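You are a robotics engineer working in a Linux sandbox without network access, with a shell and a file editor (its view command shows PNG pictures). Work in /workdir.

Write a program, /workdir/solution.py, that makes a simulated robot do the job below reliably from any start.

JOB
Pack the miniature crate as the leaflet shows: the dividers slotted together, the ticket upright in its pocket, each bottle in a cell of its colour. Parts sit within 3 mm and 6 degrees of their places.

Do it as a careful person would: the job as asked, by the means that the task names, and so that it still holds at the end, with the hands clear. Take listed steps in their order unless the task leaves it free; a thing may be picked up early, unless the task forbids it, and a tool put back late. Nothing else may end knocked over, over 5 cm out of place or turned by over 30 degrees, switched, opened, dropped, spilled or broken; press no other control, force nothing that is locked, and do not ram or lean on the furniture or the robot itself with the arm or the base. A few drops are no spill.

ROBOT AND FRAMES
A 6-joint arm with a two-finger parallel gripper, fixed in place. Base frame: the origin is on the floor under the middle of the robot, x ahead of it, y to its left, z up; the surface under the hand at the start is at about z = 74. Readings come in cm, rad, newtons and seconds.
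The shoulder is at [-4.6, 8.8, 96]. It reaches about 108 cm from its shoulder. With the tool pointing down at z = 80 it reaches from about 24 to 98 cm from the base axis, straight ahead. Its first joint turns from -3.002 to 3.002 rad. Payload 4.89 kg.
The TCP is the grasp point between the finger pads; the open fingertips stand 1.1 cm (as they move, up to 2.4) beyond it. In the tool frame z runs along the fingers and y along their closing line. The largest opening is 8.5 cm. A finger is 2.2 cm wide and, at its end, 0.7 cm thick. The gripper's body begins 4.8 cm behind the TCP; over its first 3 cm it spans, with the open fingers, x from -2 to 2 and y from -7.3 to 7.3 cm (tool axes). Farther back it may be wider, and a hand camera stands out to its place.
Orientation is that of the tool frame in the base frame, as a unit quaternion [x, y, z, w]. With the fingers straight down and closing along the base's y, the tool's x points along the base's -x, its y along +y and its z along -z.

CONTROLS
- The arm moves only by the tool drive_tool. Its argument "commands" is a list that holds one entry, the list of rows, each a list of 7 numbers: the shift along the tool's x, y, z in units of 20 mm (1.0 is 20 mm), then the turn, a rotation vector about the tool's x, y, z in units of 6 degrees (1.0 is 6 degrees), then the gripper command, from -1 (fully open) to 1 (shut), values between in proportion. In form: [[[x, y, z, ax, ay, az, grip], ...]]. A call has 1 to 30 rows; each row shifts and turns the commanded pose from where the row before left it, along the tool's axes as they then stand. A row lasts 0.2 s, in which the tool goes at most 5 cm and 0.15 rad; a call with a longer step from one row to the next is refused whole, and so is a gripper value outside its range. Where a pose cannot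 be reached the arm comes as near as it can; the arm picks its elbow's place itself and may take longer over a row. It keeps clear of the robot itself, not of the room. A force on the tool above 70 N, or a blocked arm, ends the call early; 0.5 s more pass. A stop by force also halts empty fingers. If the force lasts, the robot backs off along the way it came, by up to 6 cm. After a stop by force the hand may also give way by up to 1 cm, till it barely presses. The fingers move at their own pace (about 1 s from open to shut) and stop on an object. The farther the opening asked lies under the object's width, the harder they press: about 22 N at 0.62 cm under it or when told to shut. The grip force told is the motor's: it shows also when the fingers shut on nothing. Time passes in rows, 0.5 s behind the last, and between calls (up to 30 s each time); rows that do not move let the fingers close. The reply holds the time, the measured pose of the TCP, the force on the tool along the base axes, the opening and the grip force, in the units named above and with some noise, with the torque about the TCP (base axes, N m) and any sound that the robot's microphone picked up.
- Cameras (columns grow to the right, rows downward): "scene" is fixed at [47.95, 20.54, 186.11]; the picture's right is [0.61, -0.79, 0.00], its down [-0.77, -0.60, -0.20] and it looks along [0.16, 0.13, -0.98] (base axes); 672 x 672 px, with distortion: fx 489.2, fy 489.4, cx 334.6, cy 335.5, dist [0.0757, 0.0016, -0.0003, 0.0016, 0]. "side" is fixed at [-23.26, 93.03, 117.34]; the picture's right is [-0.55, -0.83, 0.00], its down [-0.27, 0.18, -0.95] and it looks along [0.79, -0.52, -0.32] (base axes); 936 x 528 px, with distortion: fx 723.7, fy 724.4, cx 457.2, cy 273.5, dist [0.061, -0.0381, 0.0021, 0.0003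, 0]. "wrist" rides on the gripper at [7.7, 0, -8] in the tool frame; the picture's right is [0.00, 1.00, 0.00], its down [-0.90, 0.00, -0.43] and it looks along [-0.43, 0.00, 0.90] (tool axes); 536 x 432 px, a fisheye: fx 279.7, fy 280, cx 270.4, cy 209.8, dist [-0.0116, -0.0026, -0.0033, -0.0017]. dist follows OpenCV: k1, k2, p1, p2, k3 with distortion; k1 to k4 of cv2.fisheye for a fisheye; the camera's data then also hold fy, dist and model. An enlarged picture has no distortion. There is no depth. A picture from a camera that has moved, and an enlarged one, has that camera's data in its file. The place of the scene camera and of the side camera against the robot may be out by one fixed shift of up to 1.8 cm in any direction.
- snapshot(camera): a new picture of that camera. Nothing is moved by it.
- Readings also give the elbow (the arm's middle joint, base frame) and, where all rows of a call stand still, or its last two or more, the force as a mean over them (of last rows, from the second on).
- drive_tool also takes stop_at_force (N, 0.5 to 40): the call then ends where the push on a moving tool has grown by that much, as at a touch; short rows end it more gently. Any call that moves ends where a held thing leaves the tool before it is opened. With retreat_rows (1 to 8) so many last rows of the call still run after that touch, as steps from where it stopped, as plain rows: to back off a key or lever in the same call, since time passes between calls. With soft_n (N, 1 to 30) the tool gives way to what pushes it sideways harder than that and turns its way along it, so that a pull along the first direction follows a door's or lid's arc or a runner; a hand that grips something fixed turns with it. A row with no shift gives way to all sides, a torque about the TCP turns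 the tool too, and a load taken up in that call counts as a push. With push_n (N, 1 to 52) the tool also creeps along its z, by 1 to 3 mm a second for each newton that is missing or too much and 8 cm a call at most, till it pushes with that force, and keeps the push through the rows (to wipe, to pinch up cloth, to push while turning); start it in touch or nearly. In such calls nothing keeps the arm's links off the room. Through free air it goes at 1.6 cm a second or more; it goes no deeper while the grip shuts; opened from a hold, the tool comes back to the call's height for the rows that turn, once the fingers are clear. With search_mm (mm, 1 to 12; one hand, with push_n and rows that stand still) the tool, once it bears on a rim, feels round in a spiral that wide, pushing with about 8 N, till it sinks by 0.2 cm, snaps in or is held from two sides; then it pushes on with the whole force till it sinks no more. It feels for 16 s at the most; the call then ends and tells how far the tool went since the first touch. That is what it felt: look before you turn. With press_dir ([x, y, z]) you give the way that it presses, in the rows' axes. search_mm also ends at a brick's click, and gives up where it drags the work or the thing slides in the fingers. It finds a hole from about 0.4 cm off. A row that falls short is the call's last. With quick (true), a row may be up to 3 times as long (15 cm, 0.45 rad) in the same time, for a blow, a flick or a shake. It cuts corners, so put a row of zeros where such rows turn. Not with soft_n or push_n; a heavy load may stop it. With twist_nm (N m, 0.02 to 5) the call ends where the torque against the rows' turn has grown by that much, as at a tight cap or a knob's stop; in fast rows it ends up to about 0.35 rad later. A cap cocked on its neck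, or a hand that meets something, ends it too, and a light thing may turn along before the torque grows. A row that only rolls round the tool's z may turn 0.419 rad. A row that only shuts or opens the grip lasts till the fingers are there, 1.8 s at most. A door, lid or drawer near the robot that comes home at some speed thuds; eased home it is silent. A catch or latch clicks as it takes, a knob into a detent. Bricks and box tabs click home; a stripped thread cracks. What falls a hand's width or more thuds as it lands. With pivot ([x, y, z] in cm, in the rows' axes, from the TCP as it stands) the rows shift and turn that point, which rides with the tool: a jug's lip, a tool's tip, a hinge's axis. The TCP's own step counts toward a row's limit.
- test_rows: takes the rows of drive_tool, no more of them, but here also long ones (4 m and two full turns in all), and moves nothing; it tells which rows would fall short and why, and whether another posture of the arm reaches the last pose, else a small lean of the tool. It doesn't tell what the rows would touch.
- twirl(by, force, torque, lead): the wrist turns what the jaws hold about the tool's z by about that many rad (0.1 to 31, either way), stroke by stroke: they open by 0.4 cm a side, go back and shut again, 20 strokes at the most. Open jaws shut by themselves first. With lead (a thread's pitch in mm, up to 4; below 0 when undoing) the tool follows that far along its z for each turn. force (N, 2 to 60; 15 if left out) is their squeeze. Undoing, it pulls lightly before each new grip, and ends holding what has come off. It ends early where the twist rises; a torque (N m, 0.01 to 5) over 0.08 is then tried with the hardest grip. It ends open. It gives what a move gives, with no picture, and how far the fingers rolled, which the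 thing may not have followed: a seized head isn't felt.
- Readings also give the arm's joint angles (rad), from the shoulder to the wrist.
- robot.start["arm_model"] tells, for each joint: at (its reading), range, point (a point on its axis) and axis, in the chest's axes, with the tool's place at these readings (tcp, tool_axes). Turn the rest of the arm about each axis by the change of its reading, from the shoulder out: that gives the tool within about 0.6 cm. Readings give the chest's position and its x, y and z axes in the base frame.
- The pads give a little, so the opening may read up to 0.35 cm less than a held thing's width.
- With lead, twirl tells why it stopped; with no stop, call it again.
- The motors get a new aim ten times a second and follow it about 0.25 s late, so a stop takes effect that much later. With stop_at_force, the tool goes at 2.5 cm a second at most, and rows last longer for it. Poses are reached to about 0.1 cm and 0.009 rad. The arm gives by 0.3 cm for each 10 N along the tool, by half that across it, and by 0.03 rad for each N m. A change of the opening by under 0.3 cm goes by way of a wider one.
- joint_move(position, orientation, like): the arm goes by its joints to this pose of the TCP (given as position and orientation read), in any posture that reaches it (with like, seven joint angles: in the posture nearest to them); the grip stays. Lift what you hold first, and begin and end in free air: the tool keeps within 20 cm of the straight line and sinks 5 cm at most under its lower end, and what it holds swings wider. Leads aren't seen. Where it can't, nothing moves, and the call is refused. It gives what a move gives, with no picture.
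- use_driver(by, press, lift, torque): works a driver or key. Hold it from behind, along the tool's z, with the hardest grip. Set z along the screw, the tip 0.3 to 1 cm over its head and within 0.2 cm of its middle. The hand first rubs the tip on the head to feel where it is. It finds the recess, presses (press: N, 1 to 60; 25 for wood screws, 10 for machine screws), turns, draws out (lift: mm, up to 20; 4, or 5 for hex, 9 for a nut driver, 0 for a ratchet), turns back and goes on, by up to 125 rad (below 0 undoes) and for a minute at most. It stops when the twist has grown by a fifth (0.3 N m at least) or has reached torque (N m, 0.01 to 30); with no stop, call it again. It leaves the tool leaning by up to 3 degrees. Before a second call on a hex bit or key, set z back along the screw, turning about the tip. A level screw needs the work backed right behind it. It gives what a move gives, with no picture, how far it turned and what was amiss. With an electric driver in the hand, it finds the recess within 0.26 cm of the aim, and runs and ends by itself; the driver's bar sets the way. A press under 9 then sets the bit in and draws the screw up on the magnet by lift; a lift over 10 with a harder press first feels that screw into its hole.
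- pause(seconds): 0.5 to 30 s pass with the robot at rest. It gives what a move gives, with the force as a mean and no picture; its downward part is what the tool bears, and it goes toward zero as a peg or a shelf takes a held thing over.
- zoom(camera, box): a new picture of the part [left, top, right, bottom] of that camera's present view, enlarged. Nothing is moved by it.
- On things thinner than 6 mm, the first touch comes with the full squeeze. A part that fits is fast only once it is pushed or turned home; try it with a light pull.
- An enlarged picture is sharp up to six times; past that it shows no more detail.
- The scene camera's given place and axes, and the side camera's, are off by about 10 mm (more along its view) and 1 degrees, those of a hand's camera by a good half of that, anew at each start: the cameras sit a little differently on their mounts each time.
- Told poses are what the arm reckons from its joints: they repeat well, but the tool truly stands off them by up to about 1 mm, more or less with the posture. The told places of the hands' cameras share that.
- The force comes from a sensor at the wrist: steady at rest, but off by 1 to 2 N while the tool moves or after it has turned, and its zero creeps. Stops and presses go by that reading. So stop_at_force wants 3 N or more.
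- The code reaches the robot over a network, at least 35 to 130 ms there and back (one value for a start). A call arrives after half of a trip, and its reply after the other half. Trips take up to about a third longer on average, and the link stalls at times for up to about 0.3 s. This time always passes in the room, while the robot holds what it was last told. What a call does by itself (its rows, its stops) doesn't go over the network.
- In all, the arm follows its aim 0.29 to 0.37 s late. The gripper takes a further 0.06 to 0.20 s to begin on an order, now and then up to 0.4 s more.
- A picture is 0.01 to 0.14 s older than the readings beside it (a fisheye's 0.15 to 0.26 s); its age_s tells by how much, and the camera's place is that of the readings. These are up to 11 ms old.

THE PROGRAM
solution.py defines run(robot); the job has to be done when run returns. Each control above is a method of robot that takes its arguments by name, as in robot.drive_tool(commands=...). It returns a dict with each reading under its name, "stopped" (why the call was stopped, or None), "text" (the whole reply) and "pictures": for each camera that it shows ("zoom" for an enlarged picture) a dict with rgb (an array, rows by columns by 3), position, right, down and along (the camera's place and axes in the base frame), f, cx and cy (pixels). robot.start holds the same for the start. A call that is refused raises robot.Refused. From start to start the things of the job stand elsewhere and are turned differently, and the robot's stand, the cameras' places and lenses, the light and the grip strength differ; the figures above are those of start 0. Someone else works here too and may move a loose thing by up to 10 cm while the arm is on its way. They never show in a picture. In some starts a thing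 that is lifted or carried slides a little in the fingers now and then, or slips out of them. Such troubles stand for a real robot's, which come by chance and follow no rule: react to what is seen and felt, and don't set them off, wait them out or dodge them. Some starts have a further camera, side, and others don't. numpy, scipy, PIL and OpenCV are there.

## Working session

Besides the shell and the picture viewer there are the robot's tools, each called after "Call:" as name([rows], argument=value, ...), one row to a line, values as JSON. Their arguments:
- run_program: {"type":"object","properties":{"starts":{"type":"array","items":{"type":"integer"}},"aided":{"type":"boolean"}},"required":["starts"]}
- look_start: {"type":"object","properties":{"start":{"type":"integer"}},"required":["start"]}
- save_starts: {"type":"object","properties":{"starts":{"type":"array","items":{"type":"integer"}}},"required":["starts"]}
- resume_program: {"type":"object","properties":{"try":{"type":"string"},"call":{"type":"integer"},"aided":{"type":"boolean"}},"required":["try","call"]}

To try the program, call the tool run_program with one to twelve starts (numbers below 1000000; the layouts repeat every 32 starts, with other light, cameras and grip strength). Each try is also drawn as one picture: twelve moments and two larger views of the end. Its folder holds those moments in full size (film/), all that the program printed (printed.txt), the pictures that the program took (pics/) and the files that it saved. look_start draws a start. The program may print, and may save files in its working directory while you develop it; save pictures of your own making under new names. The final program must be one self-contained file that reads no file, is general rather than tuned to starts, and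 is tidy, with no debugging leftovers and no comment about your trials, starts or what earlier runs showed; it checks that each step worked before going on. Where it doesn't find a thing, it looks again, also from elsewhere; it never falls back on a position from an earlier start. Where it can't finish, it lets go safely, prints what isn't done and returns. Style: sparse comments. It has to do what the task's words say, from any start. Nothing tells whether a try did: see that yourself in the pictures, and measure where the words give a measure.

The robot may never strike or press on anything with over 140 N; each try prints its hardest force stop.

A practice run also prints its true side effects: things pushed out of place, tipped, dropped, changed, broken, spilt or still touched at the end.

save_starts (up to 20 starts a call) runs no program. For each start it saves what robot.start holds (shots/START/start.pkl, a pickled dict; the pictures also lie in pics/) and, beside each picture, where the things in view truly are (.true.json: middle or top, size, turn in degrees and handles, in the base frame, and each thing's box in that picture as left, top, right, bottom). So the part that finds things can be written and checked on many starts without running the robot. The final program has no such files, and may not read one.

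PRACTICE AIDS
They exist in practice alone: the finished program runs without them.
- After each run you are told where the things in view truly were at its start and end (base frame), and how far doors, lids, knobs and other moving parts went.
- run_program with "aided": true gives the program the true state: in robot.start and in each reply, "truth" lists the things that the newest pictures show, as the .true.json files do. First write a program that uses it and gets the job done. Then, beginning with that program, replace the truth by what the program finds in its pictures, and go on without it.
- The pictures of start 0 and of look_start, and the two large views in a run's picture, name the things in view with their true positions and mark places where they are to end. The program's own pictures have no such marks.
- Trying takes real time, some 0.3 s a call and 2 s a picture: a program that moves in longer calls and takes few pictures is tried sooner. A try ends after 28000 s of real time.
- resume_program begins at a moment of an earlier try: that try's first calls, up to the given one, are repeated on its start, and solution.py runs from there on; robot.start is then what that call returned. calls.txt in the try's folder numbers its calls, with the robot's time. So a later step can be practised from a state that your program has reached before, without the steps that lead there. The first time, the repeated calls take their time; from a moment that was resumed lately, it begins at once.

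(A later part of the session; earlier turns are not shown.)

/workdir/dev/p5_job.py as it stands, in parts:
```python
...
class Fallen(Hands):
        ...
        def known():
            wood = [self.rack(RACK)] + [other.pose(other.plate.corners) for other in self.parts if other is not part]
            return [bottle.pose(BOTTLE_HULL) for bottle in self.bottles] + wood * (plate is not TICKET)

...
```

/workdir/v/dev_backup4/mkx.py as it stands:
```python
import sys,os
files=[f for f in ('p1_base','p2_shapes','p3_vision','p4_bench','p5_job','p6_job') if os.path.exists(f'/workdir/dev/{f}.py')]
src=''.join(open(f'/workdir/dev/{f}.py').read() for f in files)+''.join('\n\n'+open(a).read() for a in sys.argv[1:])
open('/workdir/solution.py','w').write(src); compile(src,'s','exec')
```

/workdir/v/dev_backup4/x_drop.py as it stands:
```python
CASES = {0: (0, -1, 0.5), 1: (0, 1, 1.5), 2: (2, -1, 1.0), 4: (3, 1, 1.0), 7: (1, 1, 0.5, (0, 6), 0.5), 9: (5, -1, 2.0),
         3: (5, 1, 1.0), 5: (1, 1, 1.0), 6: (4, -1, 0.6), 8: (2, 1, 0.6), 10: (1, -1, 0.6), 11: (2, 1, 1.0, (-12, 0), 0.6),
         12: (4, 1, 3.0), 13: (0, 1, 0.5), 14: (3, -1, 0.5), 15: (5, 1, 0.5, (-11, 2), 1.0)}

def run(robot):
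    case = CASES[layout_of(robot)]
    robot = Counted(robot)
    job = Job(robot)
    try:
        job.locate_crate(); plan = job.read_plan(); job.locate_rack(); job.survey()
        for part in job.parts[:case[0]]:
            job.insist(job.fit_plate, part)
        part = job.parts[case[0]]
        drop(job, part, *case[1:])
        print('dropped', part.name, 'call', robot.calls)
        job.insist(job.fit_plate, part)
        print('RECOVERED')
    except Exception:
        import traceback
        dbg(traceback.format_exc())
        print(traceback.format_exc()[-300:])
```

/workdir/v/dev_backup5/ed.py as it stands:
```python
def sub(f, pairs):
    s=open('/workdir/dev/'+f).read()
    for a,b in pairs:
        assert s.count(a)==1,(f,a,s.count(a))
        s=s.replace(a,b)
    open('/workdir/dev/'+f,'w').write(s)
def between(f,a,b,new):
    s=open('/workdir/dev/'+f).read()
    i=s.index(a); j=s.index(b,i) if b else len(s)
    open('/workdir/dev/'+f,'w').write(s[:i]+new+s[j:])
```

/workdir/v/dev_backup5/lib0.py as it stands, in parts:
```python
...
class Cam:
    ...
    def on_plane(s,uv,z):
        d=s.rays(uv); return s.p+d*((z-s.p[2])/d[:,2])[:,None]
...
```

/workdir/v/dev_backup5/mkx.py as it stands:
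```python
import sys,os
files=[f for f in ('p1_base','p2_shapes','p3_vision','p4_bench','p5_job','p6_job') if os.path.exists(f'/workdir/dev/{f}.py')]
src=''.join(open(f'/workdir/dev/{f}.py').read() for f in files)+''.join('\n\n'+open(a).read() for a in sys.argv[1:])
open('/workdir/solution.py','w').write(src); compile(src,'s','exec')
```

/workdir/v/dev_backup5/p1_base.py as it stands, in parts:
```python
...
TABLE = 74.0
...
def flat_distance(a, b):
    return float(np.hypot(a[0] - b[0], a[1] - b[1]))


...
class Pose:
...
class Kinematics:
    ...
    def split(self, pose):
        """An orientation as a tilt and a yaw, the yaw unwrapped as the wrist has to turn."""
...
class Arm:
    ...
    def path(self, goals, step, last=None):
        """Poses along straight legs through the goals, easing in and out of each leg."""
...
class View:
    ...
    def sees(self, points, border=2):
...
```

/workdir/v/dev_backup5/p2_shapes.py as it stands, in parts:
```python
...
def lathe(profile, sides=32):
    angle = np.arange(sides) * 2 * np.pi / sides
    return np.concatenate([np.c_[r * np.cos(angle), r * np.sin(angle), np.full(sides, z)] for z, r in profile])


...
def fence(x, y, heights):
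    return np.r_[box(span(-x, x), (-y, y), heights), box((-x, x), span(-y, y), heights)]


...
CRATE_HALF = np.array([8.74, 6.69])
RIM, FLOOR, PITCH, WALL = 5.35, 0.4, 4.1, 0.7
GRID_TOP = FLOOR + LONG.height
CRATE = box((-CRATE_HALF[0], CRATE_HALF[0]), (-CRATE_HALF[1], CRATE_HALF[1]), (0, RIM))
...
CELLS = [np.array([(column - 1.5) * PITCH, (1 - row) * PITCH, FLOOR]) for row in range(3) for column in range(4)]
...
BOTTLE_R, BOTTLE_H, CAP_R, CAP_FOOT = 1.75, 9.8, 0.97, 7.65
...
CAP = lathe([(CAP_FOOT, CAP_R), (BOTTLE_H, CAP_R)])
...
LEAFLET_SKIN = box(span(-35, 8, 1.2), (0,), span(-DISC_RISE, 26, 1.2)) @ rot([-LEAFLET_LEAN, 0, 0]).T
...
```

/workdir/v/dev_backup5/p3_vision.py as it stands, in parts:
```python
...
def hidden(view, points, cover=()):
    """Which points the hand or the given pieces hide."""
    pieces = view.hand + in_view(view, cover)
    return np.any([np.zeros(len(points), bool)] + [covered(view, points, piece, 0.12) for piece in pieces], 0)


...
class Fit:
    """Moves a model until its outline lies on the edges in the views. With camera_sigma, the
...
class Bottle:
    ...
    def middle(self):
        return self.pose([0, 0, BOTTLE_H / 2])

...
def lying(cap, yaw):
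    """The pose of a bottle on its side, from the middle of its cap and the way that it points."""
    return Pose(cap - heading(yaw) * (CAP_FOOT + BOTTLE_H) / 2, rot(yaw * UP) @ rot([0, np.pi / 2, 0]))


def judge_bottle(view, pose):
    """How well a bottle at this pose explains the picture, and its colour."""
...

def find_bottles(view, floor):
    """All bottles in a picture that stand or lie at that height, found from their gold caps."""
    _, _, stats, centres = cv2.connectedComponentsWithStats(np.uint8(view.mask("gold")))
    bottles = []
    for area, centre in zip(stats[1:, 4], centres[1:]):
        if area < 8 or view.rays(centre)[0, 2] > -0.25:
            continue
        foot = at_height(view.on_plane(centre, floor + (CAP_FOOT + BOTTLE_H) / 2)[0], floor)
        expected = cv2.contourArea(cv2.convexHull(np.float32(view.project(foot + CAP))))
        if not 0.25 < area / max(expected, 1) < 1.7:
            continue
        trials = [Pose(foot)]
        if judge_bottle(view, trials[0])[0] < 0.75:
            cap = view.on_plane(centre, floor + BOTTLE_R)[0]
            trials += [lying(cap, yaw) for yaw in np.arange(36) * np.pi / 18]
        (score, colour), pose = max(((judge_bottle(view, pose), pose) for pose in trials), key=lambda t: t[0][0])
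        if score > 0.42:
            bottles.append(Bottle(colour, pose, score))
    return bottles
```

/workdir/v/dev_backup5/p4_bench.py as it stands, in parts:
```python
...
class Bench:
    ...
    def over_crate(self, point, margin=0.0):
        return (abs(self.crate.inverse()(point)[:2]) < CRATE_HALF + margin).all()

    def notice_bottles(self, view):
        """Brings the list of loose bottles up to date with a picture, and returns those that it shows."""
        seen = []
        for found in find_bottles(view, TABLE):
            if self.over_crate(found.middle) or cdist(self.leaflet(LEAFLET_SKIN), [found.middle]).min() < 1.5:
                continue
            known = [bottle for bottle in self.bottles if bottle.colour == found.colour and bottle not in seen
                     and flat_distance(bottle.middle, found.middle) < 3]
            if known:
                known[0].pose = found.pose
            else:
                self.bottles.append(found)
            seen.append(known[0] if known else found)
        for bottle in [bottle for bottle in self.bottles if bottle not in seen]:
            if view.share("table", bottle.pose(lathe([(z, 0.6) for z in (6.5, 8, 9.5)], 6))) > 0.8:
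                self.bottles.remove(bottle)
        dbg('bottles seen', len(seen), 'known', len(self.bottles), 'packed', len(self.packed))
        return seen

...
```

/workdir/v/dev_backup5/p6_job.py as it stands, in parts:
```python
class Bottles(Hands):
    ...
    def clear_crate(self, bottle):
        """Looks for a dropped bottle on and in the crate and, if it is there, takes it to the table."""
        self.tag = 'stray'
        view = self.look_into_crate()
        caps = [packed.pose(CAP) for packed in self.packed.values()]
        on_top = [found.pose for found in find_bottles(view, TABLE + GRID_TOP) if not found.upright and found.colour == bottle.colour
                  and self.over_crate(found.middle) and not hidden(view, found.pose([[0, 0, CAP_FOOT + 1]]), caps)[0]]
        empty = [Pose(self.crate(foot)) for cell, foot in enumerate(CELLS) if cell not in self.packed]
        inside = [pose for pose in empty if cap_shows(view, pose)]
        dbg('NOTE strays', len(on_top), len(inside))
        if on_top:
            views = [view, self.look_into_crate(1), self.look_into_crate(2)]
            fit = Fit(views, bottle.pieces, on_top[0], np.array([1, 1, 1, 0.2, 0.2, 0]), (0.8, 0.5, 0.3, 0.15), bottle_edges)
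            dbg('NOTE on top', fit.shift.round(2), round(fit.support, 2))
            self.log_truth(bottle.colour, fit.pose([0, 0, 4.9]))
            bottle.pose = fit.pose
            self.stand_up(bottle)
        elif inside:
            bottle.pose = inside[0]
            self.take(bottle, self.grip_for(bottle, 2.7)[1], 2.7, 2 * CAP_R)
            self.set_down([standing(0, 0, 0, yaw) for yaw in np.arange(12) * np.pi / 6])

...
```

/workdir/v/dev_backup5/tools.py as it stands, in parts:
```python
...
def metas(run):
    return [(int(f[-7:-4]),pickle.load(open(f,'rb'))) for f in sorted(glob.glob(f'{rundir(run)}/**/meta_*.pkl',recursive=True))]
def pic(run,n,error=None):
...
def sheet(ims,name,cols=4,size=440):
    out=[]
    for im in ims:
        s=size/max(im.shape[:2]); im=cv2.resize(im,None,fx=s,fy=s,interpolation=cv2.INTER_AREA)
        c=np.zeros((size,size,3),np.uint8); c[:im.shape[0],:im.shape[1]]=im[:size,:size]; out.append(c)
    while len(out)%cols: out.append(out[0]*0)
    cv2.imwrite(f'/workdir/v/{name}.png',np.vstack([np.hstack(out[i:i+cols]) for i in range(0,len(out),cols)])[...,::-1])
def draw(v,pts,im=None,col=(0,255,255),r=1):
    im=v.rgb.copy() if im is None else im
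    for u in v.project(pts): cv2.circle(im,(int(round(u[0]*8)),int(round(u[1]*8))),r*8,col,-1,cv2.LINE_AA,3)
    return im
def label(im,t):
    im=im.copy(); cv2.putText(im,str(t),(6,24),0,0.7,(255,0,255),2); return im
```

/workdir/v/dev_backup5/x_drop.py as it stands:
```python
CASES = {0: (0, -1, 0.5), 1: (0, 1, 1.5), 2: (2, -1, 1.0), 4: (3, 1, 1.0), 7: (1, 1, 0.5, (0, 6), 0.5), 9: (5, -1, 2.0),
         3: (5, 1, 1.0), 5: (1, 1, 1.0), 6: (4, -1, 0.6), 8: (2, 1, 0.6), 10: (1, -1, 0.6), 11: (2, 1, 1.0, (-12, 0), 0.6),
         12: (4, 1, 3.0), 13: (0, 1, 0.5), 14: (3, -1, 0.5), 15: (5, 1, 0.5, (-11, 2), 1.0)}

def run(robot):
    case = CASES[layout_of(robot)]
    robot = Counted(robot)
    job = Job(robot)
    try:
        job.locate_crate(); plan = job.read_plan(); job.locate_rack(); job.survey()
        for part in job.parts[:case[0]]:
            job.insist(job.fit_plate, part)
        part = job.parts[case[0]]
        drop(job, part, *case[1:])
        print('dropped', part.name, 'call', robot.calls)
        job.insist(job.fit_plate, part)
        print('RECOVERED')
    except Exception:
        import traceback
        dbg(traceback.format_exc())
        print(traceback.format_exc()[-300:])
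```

View /workdir/v/t.png

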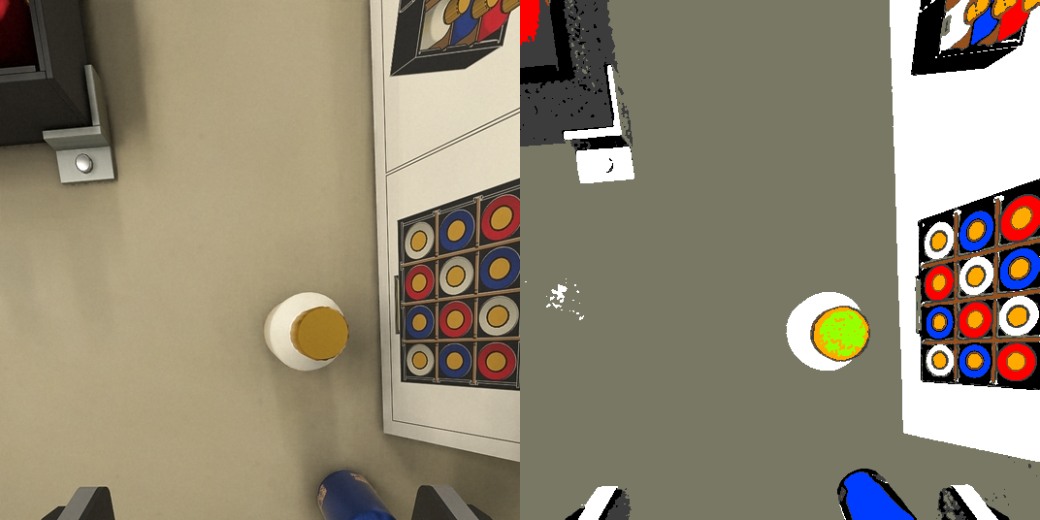

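```bash
cd /workdir/dev; python3 - <<'EOF'
from ed import *
sub('p3_vision.py',[
('''def find_bottles(view, floor):
    """All bottles in a picture that stand or lie at that height, found from their gold caps."""''',
'''def find_bottles(view, floor, cover):
    """All bottles in a picture that stand or lie at that height, found from their gold caps.
    Gold that is partly hidden, or that belongs to the cover, is never taken for a lying bottle's cap."""'''),
('''        if judge_bottle(view, trials[0])[0] < 0.75:
            cap = view.on_plane(centre, floor + BOTTLE_R)[0]
            trials += [lying(cap, yaw) for yaw in np.arange(36) * np.pi / 18]
''','''        cap = view.on_plane(centre, floor + BOTTLE_R)
        ring = cap + lathe([(0, 1.8)], 8)
        if (judge_bottle(view, trials[0])[0] < 0.75 and view.sees(ring).all()
                and not hidden(view, ring).any() and not hidden(view, cap, cover).any()):
            trials += [lying(cap[0], yaw) for yaw in np.arange(36) * np.pi / 18]
''')])
sub('p4_bench.py',[
('''        for found in find_bottles(view, TABLE):
''','''        for found in find_bottles(view, TABLE, self.packed_caps() + [self.leaflet(LEAFLET_SKIN)]):
'''),
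('''            if known:
                known[0].pose = found.pose
            else:
                self.bottles.append(found)
            seen.append(known[0] if known else found)
''','''            seen.append(known[0] if known else found)
            seen[-1].pose = found.pose
            self.bottles = [bottle for bottle in self.bottles if bottle not in known] + seen[-1:]
'''),
('''    def notice_bottles(self, view):''','''    def packed_caps(self):
        return [bottle.pose(CAP) for bottle in self.packed.values()]

    def notice_bottles(self, view):''')])
sub('p6_job.py',[
('''        caps = [packed.pose(CAP) for packed in self.packed.values()]
        on_top = [found.pose for found in find_bottles(view, TABLE + GRID_TOP) if not found.upright and found.colour == bottle.colour
                  and self.over_crate(found.middle) and not hidden(view, found.pose([[0, 0, CAP_FOOT + 1]]), caps)[0]]
''','''        on_top = [found.pose for found in find_bottles(view, TABLE + GRID_TOP, self.packed_caps())
                  if not found.upright and found.colour == bottle.colour and self.over_crate(found.middle)]
''')])
EOF
cat > /tmp/t2.py <<'EOF'
import sys; sys.path.insert(0,'/workdir/dev')
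from tools import *
for run,n in [((24,34),47),((25,44),47),((25,44),92),((25,44),89),((25,46),45),((25,47),56),((23,14),60),((23,14),62)]:
    v=pic(run,n); m=v.meta
    caps=[Pose(v.crate(CELLS[k]))(CAP) for k in m['packed']]
    print(run,n,[(b.colour,b.middle.round(0).tolist(),round(float(b.score),2)) for b in find_bottles(v,TABLE,caps+[Pose(*m['leaflet'])(LEAFLET_SKIN)]) if not b.upright])
for n,m in metas((23,10)):
    if m['tag']=='stray':
        v=pic((23,10),n); caps=[Pose(v.crate(CELLS[k]))(CAP) for k in m['packed']]
        print(n,[(b.colour,b.middle.round(0).tolist(),round(float(b.score),2)) for b in find_bottles(v,TABLE+GRID_TOP,caps) if not b.upright])
EOF
python3 /tmp/t2.py
```

```text
(24, 34) 47 []
(25, 44) 47 []
(25, 44) 92 []
(25, 44) 89 []
(25, 46) 45 []
(25, 47) 56 []
(23, 14) 60 [('white', [62.0, 58.0, 76.0], 0.77)]
(23, 14) 62 [('white', [35.0, 53.0, 76.0], 0.81)]
51 []
68 [('white', [45.0, 55.0, 82.0], 0.44)]
69 [('white', [45.0, 55.0, 82.0], 0.61)]
70 [('white', [45.0, 55.0, 82.0], 0.74)]
71 [('white', [45.0, 57.0, 82.0], 0.71)]
```

```bash
cd /workdir/dev; cat > moved.py <<'EOF'
import sys; sys.path.insert(0,'/workdir/dev')
from tools import *
for d in [d for r in sys.argv[1:] for d in sorted(glob.glob(f'/workdir/runs/{int(r):03d}_*'))]:
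    run=(int(os.path.basename(d)[:3]),int(d.split('start')[-1]))
    pos={}; names=set()
    for n,m in metas(run):
        T=m['truth']; T=(T.get('things') if isinstance(T,dict) else T) or []
        for t in T:
            c=np.array(t['centre']); names.add(t['name'])
            if m['crate'] and flat_distance(c,m['crate'][0])<10.5 or c[2]>79.5: continue
            L=pos.setdefault(t['name'],[])
            if not any(flat_distance(c,p)<0.7 for p,_ in L): L.append((c,n))
    want={'long divider':2,'short divider':3,'batch ticket':1}
    print(run,{k:[(p[:2].tolist(),n) for p,n in v] for k,v in pos.items() if len(v)>want.get(k,4)})
print(names)
EOF
python3 moved.py 12 13 24 25 | cut -c1-330
```

```text
(12, 3) {}
(12, 5) {'short divider': [([20.7, 64.0], 1), ([23.6, 66.8], 1), ([26.5, 69.6], 1), ([29.3, 71.8], 28)]}
(12, 6) {'short divider': [([32.8, 69.4], 1), ([34.6, 72.9], 1), ([36.4, 76.5], 1), ([34.2, 72.1], 38)]}
(13, 0) {}
(13, 1) {}
(13, 10) {}
(13, 2) {}
(13, 4) {}
(13, 7) {}
(13, 8) {}
(13, 9) {}
(24, 32) {}
(24, 33) {}
(24, 34) {}
(24, 35) {}
(24, 36) {}
(24, 37) {}
(24, 38) {}
(24, 39) {}
(25, 40) {}
(25, 41) {}
(25, 42) {}
(25, 43) {}
(25, 44) {'long divider': [([35.9, 83.2], 1), ([37.2, 86.9], 1), ([38.4, 90.3], 23), ([25.6, 98.3], 27), ([23.2, 94.1], 31), ([21.8, 93.2], 35), ([21.2, 92.2], 43), ([43.4, 38.2], 52)]}
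(25, 45) {}
(25, 46) {}
(25, 47) {}
{'round red miniature', 'batch ticket', 'short divider', 'long divider', 'round white miniature', 'round blue miniature'}
```

```bash
cd /workdir/dev; python3 mkx.py x_common.py x_drop.py
```

```text
(no output)
```

Call:
run_program(starts=[6,8,10,11,12,13,14,15], aided=true)

```text
start 6: the program ran to its end; ended at 370 s after 217 calls; force stops 0; side effects: none; picture: runs/026_start6/film.png
truly, at the start (base frame, cm): long divider middle [38.2, 80.1, 77.6], turned -27.0 degrees; long divider middle [40.0, 83.7, 77.6], turned -27.0 degrees; short divider middle [32.8, 69.4, 77.6], turned -27.0 degrees; short divider middle [34.6, 72.9, 77.6], turned -27.0 degrees; short divider middle [36.4, 76.5, 77.6], turned -27.0 degrees; batch ticket middle [31.1, 65.9, 77.9], turned -27.0 degrees; round red miniature middle [83.7, 45.9, 78.9], turned -117.0 degrees; round blue miniature middle [76.1, 35.0, 78.9], turned -1.0 degrees; round white miniature middle [80.6, 40.0, 78.9], turned -13.0 degrees; round red miniature middle [71.6, 54.9, 78.9], turned 11.0 degrees; round blue miniature middle [44.6, 40.2, 78.9], turned -161.0 degrees; round white miniature middle [71.1, 25.3, 78.9], turned -67.0 degrees; round red miniature middle [68.4, 31.2, 78.9], turned -133.0 degrees; round blue miniature middle [67.0, 49.6, 78.9], turned -93.0 degrees; round white miniature middle [53.5, 37.8, 78.9], turned 125.0 degrees; round red miniature middle [46.8, 33.4, 78.9], turned 73.0 degrees
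truly, at the end (base frame, cm): long divider middle [49.9, 54.1, 77.4], turned -45.0 degrees; long divider middle [52.8, 57.0, 77.4], turned -45.0 degrees; short divider middle [48.4, 58.4, 77.4], turned 45.0 degrees; short divider middle [54.2, 52.7, 77.4], turned -135.0 degrees; short divider middle [51.3, 55.5, 77.4], turned -135.0 degrees; batch ticket middle [31.0, 65.6, 77.9], turned -27.0 degrees; round red miniature middle [83.7, 45.9, 78.9], turned -117.0 degrees; round blue miniature middle [76.1, 35.0, 78.9], turned -1.0 degrees; round white miniature middle [80.6, 40.0, 78.9], turned -13.0 degrees; round red miniature middle [71.6, 54.9, 78.9], turned 11.0 degrees; round blue miniature middle [44.6, 40.2, 78.9], turned -161.0 degrees; round white miniature middle [71.1, 25.3, 78.9], turned -67.0 degrees; round red miniature middle [68.4, 31.2, 78.9], turned -133.0 degrees; round blue miniature middle [67.0, 49.6, 78.9], turned -93.0 degrees; round white miniature middle [53.5, 37.8, 78.9], turned 125.0 degrees; round red miniature middle [46.8, 33.4, 78.9], turned 73.0 degrees
dropped short divider call 168
RECOVERED

start 8: the program ran to its end; ended at 298 s after 167 calls; force stops 0; side effects: none; picture: runs/026_start8/film.png
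truly, at the start (base frame, cm): long divider middle [28.5, 83.2, 77.6], turned -21.0 degrees; long divider middle [30.0, 86.9, 77.6], turned -21.0 degrees; short divider middle [24.2, 72.0, 77.6], turned -21.0 degrees; short divider middle [25.6, 75.7, 77.6], turned -21.0 degrees; short divider middle [27.1, 79.5, 77.6], turned -21.0 degrees; batch ticket middle [22.8, 68.4, 77.9], turned -21.0 degrees; round red miniature middle [68.2, 24.6, 78.9], turned 72.0 degrees; round blue miniature middle [73.5, 38.4, 78.9], turned 109.0 degrees; round white miniature middle [55.2, 40.3, 78.9], turned 0.0 degrees; round red miniature middle [43.2, 69.7, 78.9], turned -134.0 degrees; round blue miniature middle [42.7, 32.8, 78.9], turned -23.0 degrees; round white miniature middle [74.8, 50.8, 78.9], turned -9.0 degrees; round red miniature middle [61.3, 36.5, 78.9], turned -148.0 degrees; round blue miniature middle [46.4, 62.8, 78.9], turned 140.0 degrees; round white miniature middle [52.0, 48.4, 78.9], turned -18.0 degrees; round red miniature middle [67.2, 41.4, 78.9], turned -22.0 degrees
truly, at the end (base frame, cm): long divider middle [35.8, 54.0, 77.4], turned -45.0 degrees; long divider middle [38.7, 57.0, 77.4], turned -45.0 degrees; short divider middle [24.3, 72.2, 77.6], turned -21.0 degrees; short divider middle [25.7, 75.9, 77.6], turned -21.0 degrees; short divider middle [37.3, 55.5, 77.4], turned -135.0 degrees; batch ticket middle [22.8, 68.4, 77.9], turned -21.0 degrees; round red miniature middle [68.2, 24.6, 78.9], turned 72.0 degrees; round blue miniature middle [73.5, 38.4, 78.9], turned 109.0 degrees; round white miniature middle [55.2, 40.3, 78.9], turned 0.0 degrees; round red miniature middle [43.2, 69.7, 78.9], turned -134.0 degrees; round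 blue miniature middle [42.7, 32.8, 78.9], turned -23.0 degrees; round white miniature middle [74.8, 50.8, 78.9], turned -9.0 degrees; round red miniature middle [61.3, 36.5, 78.9], turned -148.0 degrees; round blue miniature middle [46.4, 62.8, 78.9], turned 140.0 degrees; round white miniature middle [52.0, 48.4, 78.9], turned -18.0 degrees; round red miniature middle [67.2, 41.4, 78.9], turned -22.0 degrees
dropped short divider call 97
RECOVERED

start 10: the program ran to its end; ended at 217 s after 121 calls; force stops 0; side effects: none; picture: runs/026_start10/film.png
truly, at the start (base frame, cm): long divider middle [38.9, 79.6, 77.6], turned -40.0 degrees; long divider middle [41.5, 82.6, 77.6], turned -40.0 degrees; short divider middle [31.1, 70.4, 77.6], turned -40.0 degrees; short divider middle [33.7, 73.5, 77.6], turned -40.0 degrees; short divider middle [36.3, 76.5, 77.6], turned -40.0 degrees; batch ticket middle [28.6, 67.5, 77.9], turned -40.0 degrees; round red miniature middle [87.9, 30.2, 78.9], turned 49.0 degrees; round blue miniature middle [84.4, 39.8, 78.9], turned 54.0 degrees; round white miniature middle [68.5, 44.4, 78.9], turned 26.0 degrees; round red miniature middle [42.6, 47.5, 78.9], turned 73.0 degrees; round blue miniature middle [71.7, 49.4, 78.9], turned 142.0 degrees; round white miniature middle [78.7, 42.6, 78.9], turned 7.0 degrees; round red miniature middle [69.9, 35.3, 78.9], turned 115.0 degrees; round blue miniature middle [80.4, 21.6, 78.9], turned -12.0 degrees; round white miniature middle [71.0, 59.5, 78.9], turned -176.0 degrees; round red miniature middle [62.2, 66.0, 78.9], turned 88.0 degrees
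truly, at the end (base frame, cm): long divider middle [49.8, 54.1, 77.4], turned -45.0 degrees; long divider middle [52.8, 57.0, 77.4], turned -45.0 degrees; short divider middle [31.1, 70.4, 77.6], turned -41.0 degrees; short divider middle [33.7, 73.4, 77.6], turned -41.0 degrees; short divider middle [36.4, 76.5, 77.6], turned -41.0 degrees; batch ticket middle [28.5, 67.3, 77.9], turned -41.0 degrees; round red miniature middle [87.9, 30.2, 78.9], turned 49.0 degrees; round blue miniature middle [84.4, 39.8, 78.9], turned 54.0 degrees; round white miniature middle [68.5, 44.4, 78.9], turned 26.0 degrees; round red miniature middle [42.6, 47.5, 78.9], turned 73.0 degrees; round blue miniature middle [71.7, 49.4, 78.9], turned 142.0 degrees; round white miniature middle [78.7, 42.6, 78.9], turned 7.0 degrees; round red miniature middle [69.9, 35.3, 78.9], turned 115.0 degrees; round blue miniature middle [80.4, 21.6, 78.9], turned -12.0 degrees; round white miniature middle [71.0, 59.5, 78.9], turned -176.0 degrees; round red miniature middle [62.2, 66.0, 78.9], turned 88.0 degrees
dropped long divider call 70
RECOVERED

start 11: the program ran to its end; ended at 293 s after 163 calls; force stops 0; side effects: none; picture: runs/026_start11/film.png
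truly, at the start (base frame, cm): long divider middle [25.5, 75.7, 77.6], turned -35.0 degrees; long divider middle [27.8, 78.9, 77.6], turned -35.0 degrees; short divider middle [18.6, 65.8, 77.6], turned -35.0 degrees; short divider middle [20.9, 69.1, 77.6], turned -35.0 degrees; short divider middle [23.2, 72.4, 77.6], turned -35.0 degrees; batch ticket middle [16.4, 62.7, 77.9], turned -35.0 degrees; round red miniature middle [62.2, 19.5, 78.9], turned -17.0 degrees; round blue miniature middle [71.4, 22.1, 78.9], turned 15.0 degrees; round white miniature middle [94.3, 52.5, 78.9], turned 84.0 degrees; round red miniature middle [51.1, 73.3, 78.9], turned -116.0 degrees; round blue miniature middle [55.4, 38.4, 78.9], turned 8.0 degrees; round white miniature middle [80.8, 35.3, 78.9], turned 104.0 degrees; round red miniature middle [56.6, 68.6, 78.9], turned 122.0 degrees; round blue miniature middle [69.1, 35.1, 78.9], turned 153.0 degrees; round white miniature middle [70.8, 54.4, 78.9], turned 68.0 degrees; round red miniature middle [37.9, 38.8, 78.9], turned -108.0 degrees
truly, at the end (base frame, cm): long divider middle [46.3, 57.6, 77.4], turned -45.0 degrees; long divider middle [49.2, 60.5, 77.4], turned -45.0 degrees; short divider middle [18.6, 65.8, 77.6], turned -35.0 degrees; short divider middle [20.9, 69.1, 77.6], turned -35.0 degrees; short divider middle [47.7, 59.0, 77.4], turned -135.0 degrees; batch ticket middle [16.4, 62.6, 77.9], turned -35.0 degrees; round red miniature middle [62.2, 19.5, 78.9], turned -17.0 degrees; round blue miniature middle [71.4, 22.1, 78.9], turned 15.0 degrees; round white miniature middle [94.3, 52.5, 78.9], turned 84.0 degrees; round red miniature middle [51.1, 73.3, 78.9], turned -116.0 degrees; round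 blue miniature middle [55.4, 38.4, 78.9], turned 8.0 degrees; round white miniature middle [80.8, 35.3, 78.9], turned 104.0 degrees; round red miniature middle [56.6, 68.6, 78.9], turned 122.0 degrees; round blue miniature middle [69.1, 35.1, 78.9], turned 153.0 degrees; round white miniature middle [70.8, 54.4, 78.9], turned 68.0 degrees; round red miniature middle [37.9, 38.8, 78.9], turned -108.0 degrees
dropped short divider call 97
RECOVERED

start 12: the program ran to its end; ended at 411 s after 230 calls; force stops 0; side effects: none; picture: runs/026_start12/film.png
truly, at the start (base frame, cm): long divider middle [35.9, 83.2, 77.6], turned -19.0 degrees; long divider middle [37.2, 86.9, 77.6], turned -19.0 degrees; short divider middle [32.0, 71.8, 77.6], turned -19.0 degrees; short divider middle [33.3, 75.6, 77.6], turned -19.0 degrees; short divider middle [34.6, 79.4, 77.6], turned -19.0 degrees; batch ticket middle [30.7, 68.1, 77.9], turned -19.0 degrees; round red miniature middle [59.3, 71.1, 78.9], turned -128.0 degrees; round blue miniature middle [83.0, 51.2, 78.9], turned 67.0 degrees; round white miniature middle [84.8, 28.7, 78.9], turned 8.0 degrees; round red miniature middle [53.6, 35.0, 78.9], turned 155.0 degrees; round blue miniature middle [34.1, 54.0, 78.9], turned 19.0 degrees; round white miniature middle [65.3, 49.6, 78.9], turned -38.0 degrees; round red miniature middle [77.8, 32.2, 78.9], turned 109.0 degrees; round blue miniature middle [72.9, 37.0, 78.9], turned 177.0 degrees; round white miniature middle [51.5, 72.5, 78.9], turned -151.0 degrees; round red miniature middle [87.1, 43.2, 78.9], turned 117.0 degrees
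truly, at the end (base frame, cm): long divider middle [46.2, 57.7, 77.4], turned -45.0 degrees; long divider middle [49.2, 60.6, 77.4], turned -45.0 degrees; short divider middle [44.8, 62.1, 77.4], turned -135.0 degrees; short divider middle [50.6, 56.2, 77.4], turned 45.0 degrees; short divider middle [47.7, 59.2, 77.4], turned -135.0 degrees; batch ticket middle [30.7, 68.3, 77.9], turned -19.0 degrees; round red miniature middle [59.3, 71.1, 78.9], turned -128.0 degrees; round blue miniature middle [83.0, 51.2, 78.9], turned 67.0 degrees; round white miniature middle [84.8, 28.7, 78.9], turned 8.0 degrees; round red miniature middle [53.6, 35.0, 78.9], turned 155.0 degrees; round blue miniature middle [34.1, 54.0, 78.9], turned 19.0 degrees; round white miniature middle [65.3, 49.6, 78.9], turned -38.0 degrees; round red miniature middle [77.8, 32.2, 78.9], turned 109.0 degrees; round blue miniature middle [72.9, 37.0, 78.9], turned 177.0 degrees; round white miniature middle [51.5, 72.5, 78.9], turned -151.0 degrees; round red miniature middle [87.1, 43.2, 78.9], turned 117.0 degrees
dropped short divider call 160
RECOVERED

start 13: the program ran to its end; ended at 57 s after 35 calls; force stops 0; side effects: none; picture: runs/026_start13/film.png
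truly, at the start (base frame, cm): long divider middle [43.0, 76.8, 77.6], turned -55.0 degrees; long divider middle [46.3, 79.1, 77.6], turned -55.0 degrees; short divider middle [33.1, 70.0, 77.6], turned -55.0 degrees; short divider middle [36.4, 72.3, 77.6], turned -55.0 degrees; short divider middle [39.7, 74.6, 77.6], turned -55.0 degrees; batch ticket middle [29.9, 67.8, 77.9], turned -55.0 degrees; round red miniature middle [63.6, 26.4, 78.9], turned -47.0 degrees; round blue miniature middle [63.8, 61.4, 78.9], turned -23.0 degrees; round white miniature middle [63.9, 39.4, 78.9], turned -12.0 degrees; round red miniature middle [33.3, 38.3, 78.9], turned -21.0 degrees; round blue miniature middle [54.5, 65.0, 78.9], turned 135.0 degrees; round white miniature middle [92.0, 25.7, 78.9], turned -165.0 degrees; round red miniature middle [40.2, 41.3, 78.9], turned 164.0 degrees; round blue miniature middle [73.7, 10.7, 78.9], turned -135.0 degrees; round white miniature middle [74.6, 42.2, 78.9], turned 9.0 degrees; round red miniature middle [43.8, 24.9, 78.9], turned 159.0 degrees
truly, at the end (base frame, cm): long divider middle [43.0, 76.8, 77.6], turned -56.0 degrees; long divider middle [48.1, 80.7, 76.0], turned -47.0 degrees; short divider middle [33.1, 70.0, 77.6], turned -56.0 degrees; short divider middle [36.4, 72.3, 77.6], turned -56.0 degrees; short divider middle [39.7, 74.5, 77.6], turned -56.0 degrees; batch ticket middle [29.8, 67.8, 77.9], turned -56.0 degrees; round red miniature middle [63.6, 26.4, 78.9], turned -47.0 degrees; round blue miniature middle [63.8, 61.4, 78.9], turned -23.0 degrees; round white miniature middle [63.9, 39.4, 78.9], turned -12.0 degrees; round red miniature middle [33.3, 38.3, 78.9], turned -21.0 degrees;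 round blue miniature middle [54.5, 65.0, 78.9], turned 135.0 degrees; round white miniature middle [92.0, 25.7, 78.9], turned -165.0 degrees; round red miniature middle [40.2, 41.3, 78.9], turned 164.0 degrees; round blue miniature middle [73.7, 10.7, 78.9], turned -135.0 degrees; round white miniature middle [74.6, 42.2, 78.9], turned 9.0 degrees; round red miniature middle [43.8, 24.9, 78.9], turned 159.0 degrees
dropped long divider call 29
, in fit_plate
    seat = self.pick_plate(part)
  File "solution.py", line 1495, in pick_plate
    self.shove(part)
    ~~~~~~~~~~^^^^^^
  File "solution.py", line 1417, in shove
    raise Trouble(f"the fallen {part.name} cannot be taken")
<run_path>.Trouble: the fallen long divider cannot be taken

start 14: the program ran to its end; ended at 480 s after 288 calls; force stops 0; side effects: none; picture: runs/026_start14/film.png
truly, at the start (base frame, cm): long divider middle [32.1, 83.6, 77.6], turned -42.0 degrees; long divider middle [34.8, 86.6, 77.6], turned -42.0 degrees; short divider middle [24.1, 74.7, 77.6], turned -42.0 degrees; short divider middle [26.8, 77.7, 77.6], turned -42.0 degrees; short divider middle [29.5, 80.6, 77.6], turned -42.0 degrees; batch ticket middle [21.5, 71.8, 77.9], turned -42.0 degrees; round red miniature middle [73.4, 56.1, 78.9], turned 127.0 degrees; round blue miniature middle [61.6, 34.5, 78.9], turned -175.0 degrees; round white miniature middle [58.5, 54.8, 78.9], turned 119.0 degrees; round red miniature middle [41.9, 55.7, 78.9], turned 72.0 degrees; round blue miniature middle [30.4, 54.8, 78.9], turned -159.0 degrees; round white miniature middle [64.7, 51.2, 78.9], turned 74.0 degrees; round red miniature middle [78.8, 47.3, 78.9], turned -103.0 degrees; round blue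 miniature middle [75.9, 38.7, 78.9], turned 25.0 degrees; round white miniature middle [81.8, 58.9, 78.9], turned -87.0 degrees; round red miniature middle [64.8, 64.3, 78.9], turned -23.0 degrees
truly, at the end (base frame, cm): long divider middle [46.5, 64.6, 77.4], turned -45.0 degrees; long divider middle [49.3, 67.6, 77.4], turned -45.0 degrees; short divider middle [24.1, 74.6, 77.6], turned -42.0 degrees; short divider middle [50.8, 63.2, 77.4], turned 45.0 degrees; short divider middle [47.9, 66.2, 77.4], turned 45.0 degrees; batch ticket middle [21.4, 71.6, 77.9], turned -42.0 degrees; round red miniature middle [73.4, 56.1, 78.9], turned 127.0 degrees; round blue miniature middle [61.6, 34.5, 78.9], turned -175.0 degrees; round white miniature middle [58.5, 54.8, 78.9], turned 119.0 degrees; round red miniature middle [41.9, 55.7, 78.9], turned 72.0 degrees; round blue miniature middle [30.3, 54.9, 78.9], turned -160.0 degrees; round white miniature middle [64.7, 51.2, 78.9], turned 74.0 degrees; round red miniature middle [78.8, 47.3, 78.9], turned -103.0 degrees; round blue miniature middle [75.9, 38.7, 78.9], turned 25.0 degrees; round white miniature middle [81.8, 58.9, 78.9], turned -87.0 degrees; round red miniature middle [64.8, 64.3, 78.9], turned -23.0 degrees
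Trying again: the short divider is not seated.
dropped short divider call 231
RECOVERED

start 15: the program ran to its end; ended at 557 s after 308 calls; force stops 0; side effects: none; picture: runs/026_start15/film.png
truly, at the start (base frame, cm): long divider middle [26.1, 80.7, 77.6], turned -52.0 degrees; long divider middle [29.3, 83.2, 77.6], turned -52.0 degrees; short divider middle [16.7, 73.3, 77.6], turned -52.0 degrees; short divider middle [19.9, 75.7, 77.6], turned -52.0 degrees; short divider middle [23.0, 78.2, 77.6], turned -52.0 degrees; batch ticket middle [13.7, 70.8, 77.9], turned -52.0 degrees; round red miniature middle [47.7, 68.9, 78.9], turned -163.0 degrees; round blue miniature middle [56.2, 64.4, 78.9], turned 105.0 degrees; round white miniature middle [64.1, 38.1, 78.9], turned 142.0 degrees; round red miniature middle [29.0, 46.4, 78.9], turned 62.0 degrees; round blue miniature middle [64.2, 48.3, 78.9], turned -72.0 degrees; round white miniature middle [75.9, 54.7, 78.9], turned -176.0 degrees; round red miniature middle [89.0, 41.1, 78.9], turned -152.0 degrees; round blue miniature middle [56.4, 40.4, 78.9], turned 131.0 degrees; round white miniature middle [53.8, 46.9, 78.9], turned 170.0 degrees; round red miniature middle [60.7, 24.2, 78.9], turned -99.0 degrees
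truly, at the end (base frame, cm): long divider middle [39.2, 57.6, 77.4], turned -44.0 degrees; long divider middle [42.1, 60.6, 77.4], turned -44.0 degrees; short divider middle [37.7, 62.0, 77.4], turned -134.0 degrees; short divider middle [43.6, 56.3, 77.4], turned -134.0 degrees; short divider middle [40.6, 59.1, 77.4], turned -134.0 degrees; batch ticket middle [35.8, 54.2, 78.7], turned 136.0 degrees; round red miniature middle [47.7, 68.9, 78.9], turned -163.0 degrees; round blue miniature middle [56.2, 64.4, 78.9], turned 105.0 degrees; round white miniature middle [64.1, 38.1, 78.9], turned 142.0 degrees; round red miniature middle [28.6, 45.3, 78.9], turned 63.0 degrees; round blue miniature middle [64.2, 48.3, 78.9], turned -72.0 degrees; round white miniature middle [75.9, 54.7, 78.9], turned -176.0 degrees; round red miniature middle [89.0, 41.1, 78.9], turned -152.0 degrees; round blue miniature middle [56.4, 40.4, 78.9], turned 131.0 degrees; round white miniature middle [53.8, 46.9, 78.9], turned 170.0 degrees; round red miniature middle [60.7, 24.2, 78.9], turned -99.0 degrees
Trying again: it slipped out of the fingers.
dropped ticket call 198
Trying again: the ticket does not enter.
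RECOVERED
```

```bash
cd /workdir/dev; grep -E '^(NOTE|MISHAP)' /workdir/runs/026_start{13,14,15}/log.txt | cut -c19-150; grep -n -B22 -A3 'not seated' /workdir/runs/026_start14/log.txt | cut -c1-230 | grep -v feel
```

```text
start13/log.txt:NOTE found long divider [-0.4 12.3  2. ] slope -26.0 roll 0.07
start14/log.txt:MISHAP the short divider is not seated call 144
start14/log.txt:NOTE found short divider [23.3  3.3  3.5] slope 90.0 roll -0.0
start14/log.txt:NOTE found short divider [ 0.  -4.5  4.6] slope 52.0 roll 0.0
start14/log.txt:NOTE shove on_face False [ 2.9 -2.6  0. ]
start14/log.txt:NOTE found short divider [ 3.2 -4.1  4.4] slope 46.0 roll -0.02
start14/log.txt:NOTE hook
start14/log.txt:NOTE regrip 0.22
start15/log.txt:MISHAP it slipped out of the fingers call 29
start15/log.txt:NOTE found long divider [-0.  10.   3.6] slope 90.0 roll 0.0
start15/log.txt:NOTE found ticket [-9.5 -9.1  0. ] slope 0.0 roll 0.0
start15/log.txt:NOTE pinch; ledge [18.6  3.1  6.5] [-7.4  0.   6.5]
start15/log.txt:NOTE found ticket [18.5  3.1  6.5] slope -0.0 roll -0.0
start15/log.txt:NOTE hook
start15/log.txt:NOTE regrip 1.37
start15/log.txt:MISHAP the ticket does not enter call 278
start15/log.txt:NOTE regrip 1.28
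247-move [47.9  66.24 79.62] miss [-0.01 -0.03  0.17] [0.003 0.003 0.   ] F [-0.1 -0.8  0.3 10.   0.   0. ] w 0.29 20.5 t 208.4 stopped in row 14: the force on the tool changed by as much as was ask 6  HELD short divider [ 0.06 -0
248-gap 0.022189564573139364
249-fingers 1.2 -> 1.2 0.1 F [-0.3 -0.3  0.2  3.  -6.   2. ] t 209.5  
250-move [47.9  66.24 83.79] miss [ 0.01 -0.01  0.  ] [0.004 0.001 0.   ] F [ 0.4 -0.2  0.2  2.   7.  -2. ] w 1.2 0.0 t 211.2   
251-route 0 3.0
252-move [52.16 70.56 89.98] miss [-0.1   0.01 -0.04] [ 0.002  0.001 -0.002] F [ 0.  -0.2  0.7 -3.   9.  -2. ] w 8.47 0.0 t 212.8   
253-  pic 25 wrist short divider placed call 140
254-crate refit [ 0.048  0.184  0.     0.     0.    -0.003] 0.65 121
255-seated short divider [-0.251 -0.017  0.034  0.     0.094 -0.001] 1.0 1.0
256-    truth short divider [47.9, 66.1, 77.4] off [-0.22 -0.34  0.  ] yaw 45.0 tilt 0
257-route 0 3.0
258-move [50.2  75.16 89.98] miss [ 0.04 -0.01 -0.01] [0.001 0.002 0.001] F [ 0.6  0.4 -0.2  4.  18.  -2. ] w 8.47 0.2 t 214.5   
259-  pic 26 wrist short divider placed call 142
260-crate refit [ 0.029  0.012  0.     0.     0.    -0.001] 0.65 121
261-seated short divider [-0.316 -0.07  -0.052  0.     0.052 -0.015] 0.94 1.0
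262-    truth short divider [47.9, 66.1, 77.4] off [-0.25 -0.32  0.  ] yaw 45.0 tilt 0
263-route 0 3.0
264-move [49.15 66.8  89.98] miss [ 0.02 -0.04  0.01] [0.002 0.    0.002] F [ 0.2 -0.4 -0.4 -1.   9.   0. ] w 8.47 0.0 t 216.2   
265-  pic 27 wrist short divider placed call 144
266-crate refit [-0.015 -0.004  0.     0.     0.     0.001] 0.61 83
267-seated short divider [-0.091  0.026 -0.413  0.     0.053  0.001] 0.87 1.0
268-    truth short divider [47.9, 66.1, 77.4] off [-0.24 -0.33  0.  ] yaw 45.0 tilt 0
269:MISHAP the short divider is not seated call 144
270-move [49.16 66.77 89.99] miss [ 0.01 -0.   -0.01] [0.001 0.    0.001] F [ 0.6  0.1 -0.5  1.  11.  -1. ] w 8.47 0.1 t 217.3   
271-route 0 3.0
272-move [43.15 68.14 92.81] miss [0.04 0.08 0.02] [-0.001 -0.    -0.002] F [ 3.6 -2.7  2.8 39.  54.  -3. ] w 8.47 0.1 t 220.8   
```

```bash
cd /workdir/dev; grep -E '^(calib|crate refit|seated|    truth|  pic)' /workdir/runs/026_start14/log.txt | cut -c1-150 | sed -n '1,75p' | grep -v 'pic [0-9]* .* \(crate\|leaflet\|rack\)'; cat > /tmp/t3.py <<'EOF'
import sys; sys.path.insert(0,'/workdir/dev')
from tools import *
ims=[]
for n in (23,25,26,27):
    v=pic((26,14),n); c=v.crate
    fit=Fit([v],[(CRATE,'dark')],c,np.array([0.2,0.2,0,0,0,0.02]),(0.4,0.2,0.12),crate_edges)
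    im=draw(v,c(fence(*CRATE_HALF,(RIM,))),col=(255,0,0)); im=draw(v,fit.pose(fit.marks),im)
    ims.append(label(im,n))
sheet(ims,'t',2,560)
EOF
python3 /tmp/t3.py
```

```text
calib [47.38  66.121 74.   ] -44.85438939032992 [-0.0106, 0.023, -0.1046, 0.0117, 0.0107, 0.0051] 0.93125
calib [47.144 65.912 74.   ] -40.867531809846675 [-0.1634, -0.2372, -0.3035, 0.0112, 0.0375, -0.0586] 0.878125
calib [49.216 64.973 74.   ] -44.33446065774428 [-2.0641, 1.7432, 0.3532, 0.0533, 0.0117, -0.0031] 0.6729166666666667
calib [47.688 66.055 74.   ] -44.94097349550777 [-0.1602, 0.4969, 0.0708, 0.0037, 0.0068, 0.005] 0.8483483483483484
calib [47.685 66.046 74.   ] -44.93472835256624 [-0.1454, 0.5055, 0.0786, 0.0045, 0.0063, 0.0047] 0.8345070422535211
  pic 16 scene survey call 25
  pic 17 wrist long divider hover call 27
    truth long divider [34.8, 86.6, 77.6] off [0.04 0.08 0.01] yaw -42.0 tilt 0
  pic 18 wrist long divider check call 33
    truth long divider [56.0, 60.6, 89.9] off [0.   0.08 0.01] yaw -45.0 tilt 0
crate refit [-0.005  0.002  0.     0.     0.    -0.001] 0.71 82
  pic 19 wrist long divider placed call 52
crate refit [ 0.023  0.018  0.     0.     0.    -0.001] 0.72 133
seated long divider [ 0.004  0.014 -0.078  0.    -0.003 -0.001] 0.98 1.0
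    truth long divider [49.2, 67.6, 77.4] off [0.04 0.1  0.  ] yaw -45.0 tilt 0
  pic 20 wrist long divider hover call 54
    truth long divider [32.1, 83.6, 77.6] off [-0.01  0.07 -0.  ] yaw -42.0 tilt 0
  pic 21 wrist long divider check call 60
    truth long divider [52.4, 58.4, 89.9] off [ 0.04  0.08 -0.03] yaw -45.0 tilt 0
crate refit [-0.052  0.299  0.     0.     0.     0.003] 0.69 69
  pic 22 wrist long divider placed call 93
crate refit [ 0.059  0.122  0.     0.     0.    -0.001] 0.65 121
seated long divider [-0.006 -0.514 -0.128  0.    -0.007 -0.004] 0.95 1.0
    truth long divider [46.3, 64.6, 77.4] off [-0.27 -0.29  0.  ] yaw -45.0 tilt 0
  pic 23 wrist short divider hover call 95
    truth short divider [29.4, 80.6, 77.6] off [-0.03  0.07  0.02] yaw -42.0 tilt 0
  pic 24 wrist short divider check call 101
    truth short divider [51.8, 70.0, 89.8] off [0.13 0.04 0.01] yaw 45.0 tilt 0
crate refit [-0.04  -0.041  0.     0.     0.     0.   ] 0.87 136
  pic 25 wrist short divider placed call 140
crate refit [ 0.048  0.184  0.     0.     0.    -0.003] 0.65 121
seated short divider [-0.251 -0.017  0.034  0.     0.094 -0.001] 1.0 1.0
    truth short divider [47.9, 66.1, 77.4] off [-0.22 -0.34  0.  ] yaw 45.0 tilt 0
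  pic 26 wrist short divider placed call 142
crate refit [ 0.029  0.012  0.     0.     0.    -0.001] 0.65 121
seated short divider [-0.316 -0.07  -0.052  0.     0.052 -0.015] 0.94 1.0
    truth short divider [47.9, 66.1, 77.4] off [-0.25 -0.32  0.  ] yaw 45.0 tilt 0
  pic 27 wrist short divider placed call 144
crate refit [-0.015 -0.004  0.     0.     0.     0.001] 0.61 83
seated short divider [-0.091  0.026 -0.413  0.     0.053  0.001] 0.87 1.0
    truth short divider [47.9, 66.1, 77.4] off [-0.24 -0.33  0.  ] yaw 45.0 tilt 0
  pic 28 wrist fallen call 147
  pic 29 wrist fallen call 149
  pic 30 wrist fallen call 151
  pic 31 wrist fallen call 154
  pic 32 scene fallen call 155
  pic 33 scene fallen call 157
  pic 34 wrist fallen call 158
  pic 35 scene fallen call 160
  pic 36 wrist fallen call 161
  pic 37 wrist fallen call 163
  pic 38 wrist fallen call 165
  pic 39 wrist fallen call 167
    truth short divider [47.9, 66.1, 77.4] off [ 0.1   0.04 -0.08] yaw 45.0 tilt 0
  pic 40 wrist short divider check call 173
    truth short divider [52.0, 70.2, 89.7] off [ 0.04 -0.01 -0.08] yaw 45.0 tilt 0
crate refit [ 0.016 -0.01   0.     0.     0.    -0.   ] 0.87 136
  pic 41 wrist short divider placed call 218
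crate refit [-0.016  0.024  0.     0.     0.     0.001] 0.65 120
seated short divider [-0.243  0.051 -0.076  0.     0.083  0.005] 0.98 1.0Traceback (most recent call last):
  File "/tmp/t3.py", line 7, in <module>
    im=draw(v,c(fence(*CRATE_HALF,(RIM,))),col=(255,0,0)); im=draw(v,fit.pose(fit.marks),im)
                                                                     ~~~~~~~~^^^^^^^^^^^
  File "<string>", line 82, in __call__
ValueError: matmul: Input operand 1 has a mismatch in its core dimension 0, with gufunc signature (n?,k),(k,m?)->(n?,m?) (size 3 is different from 0)
```

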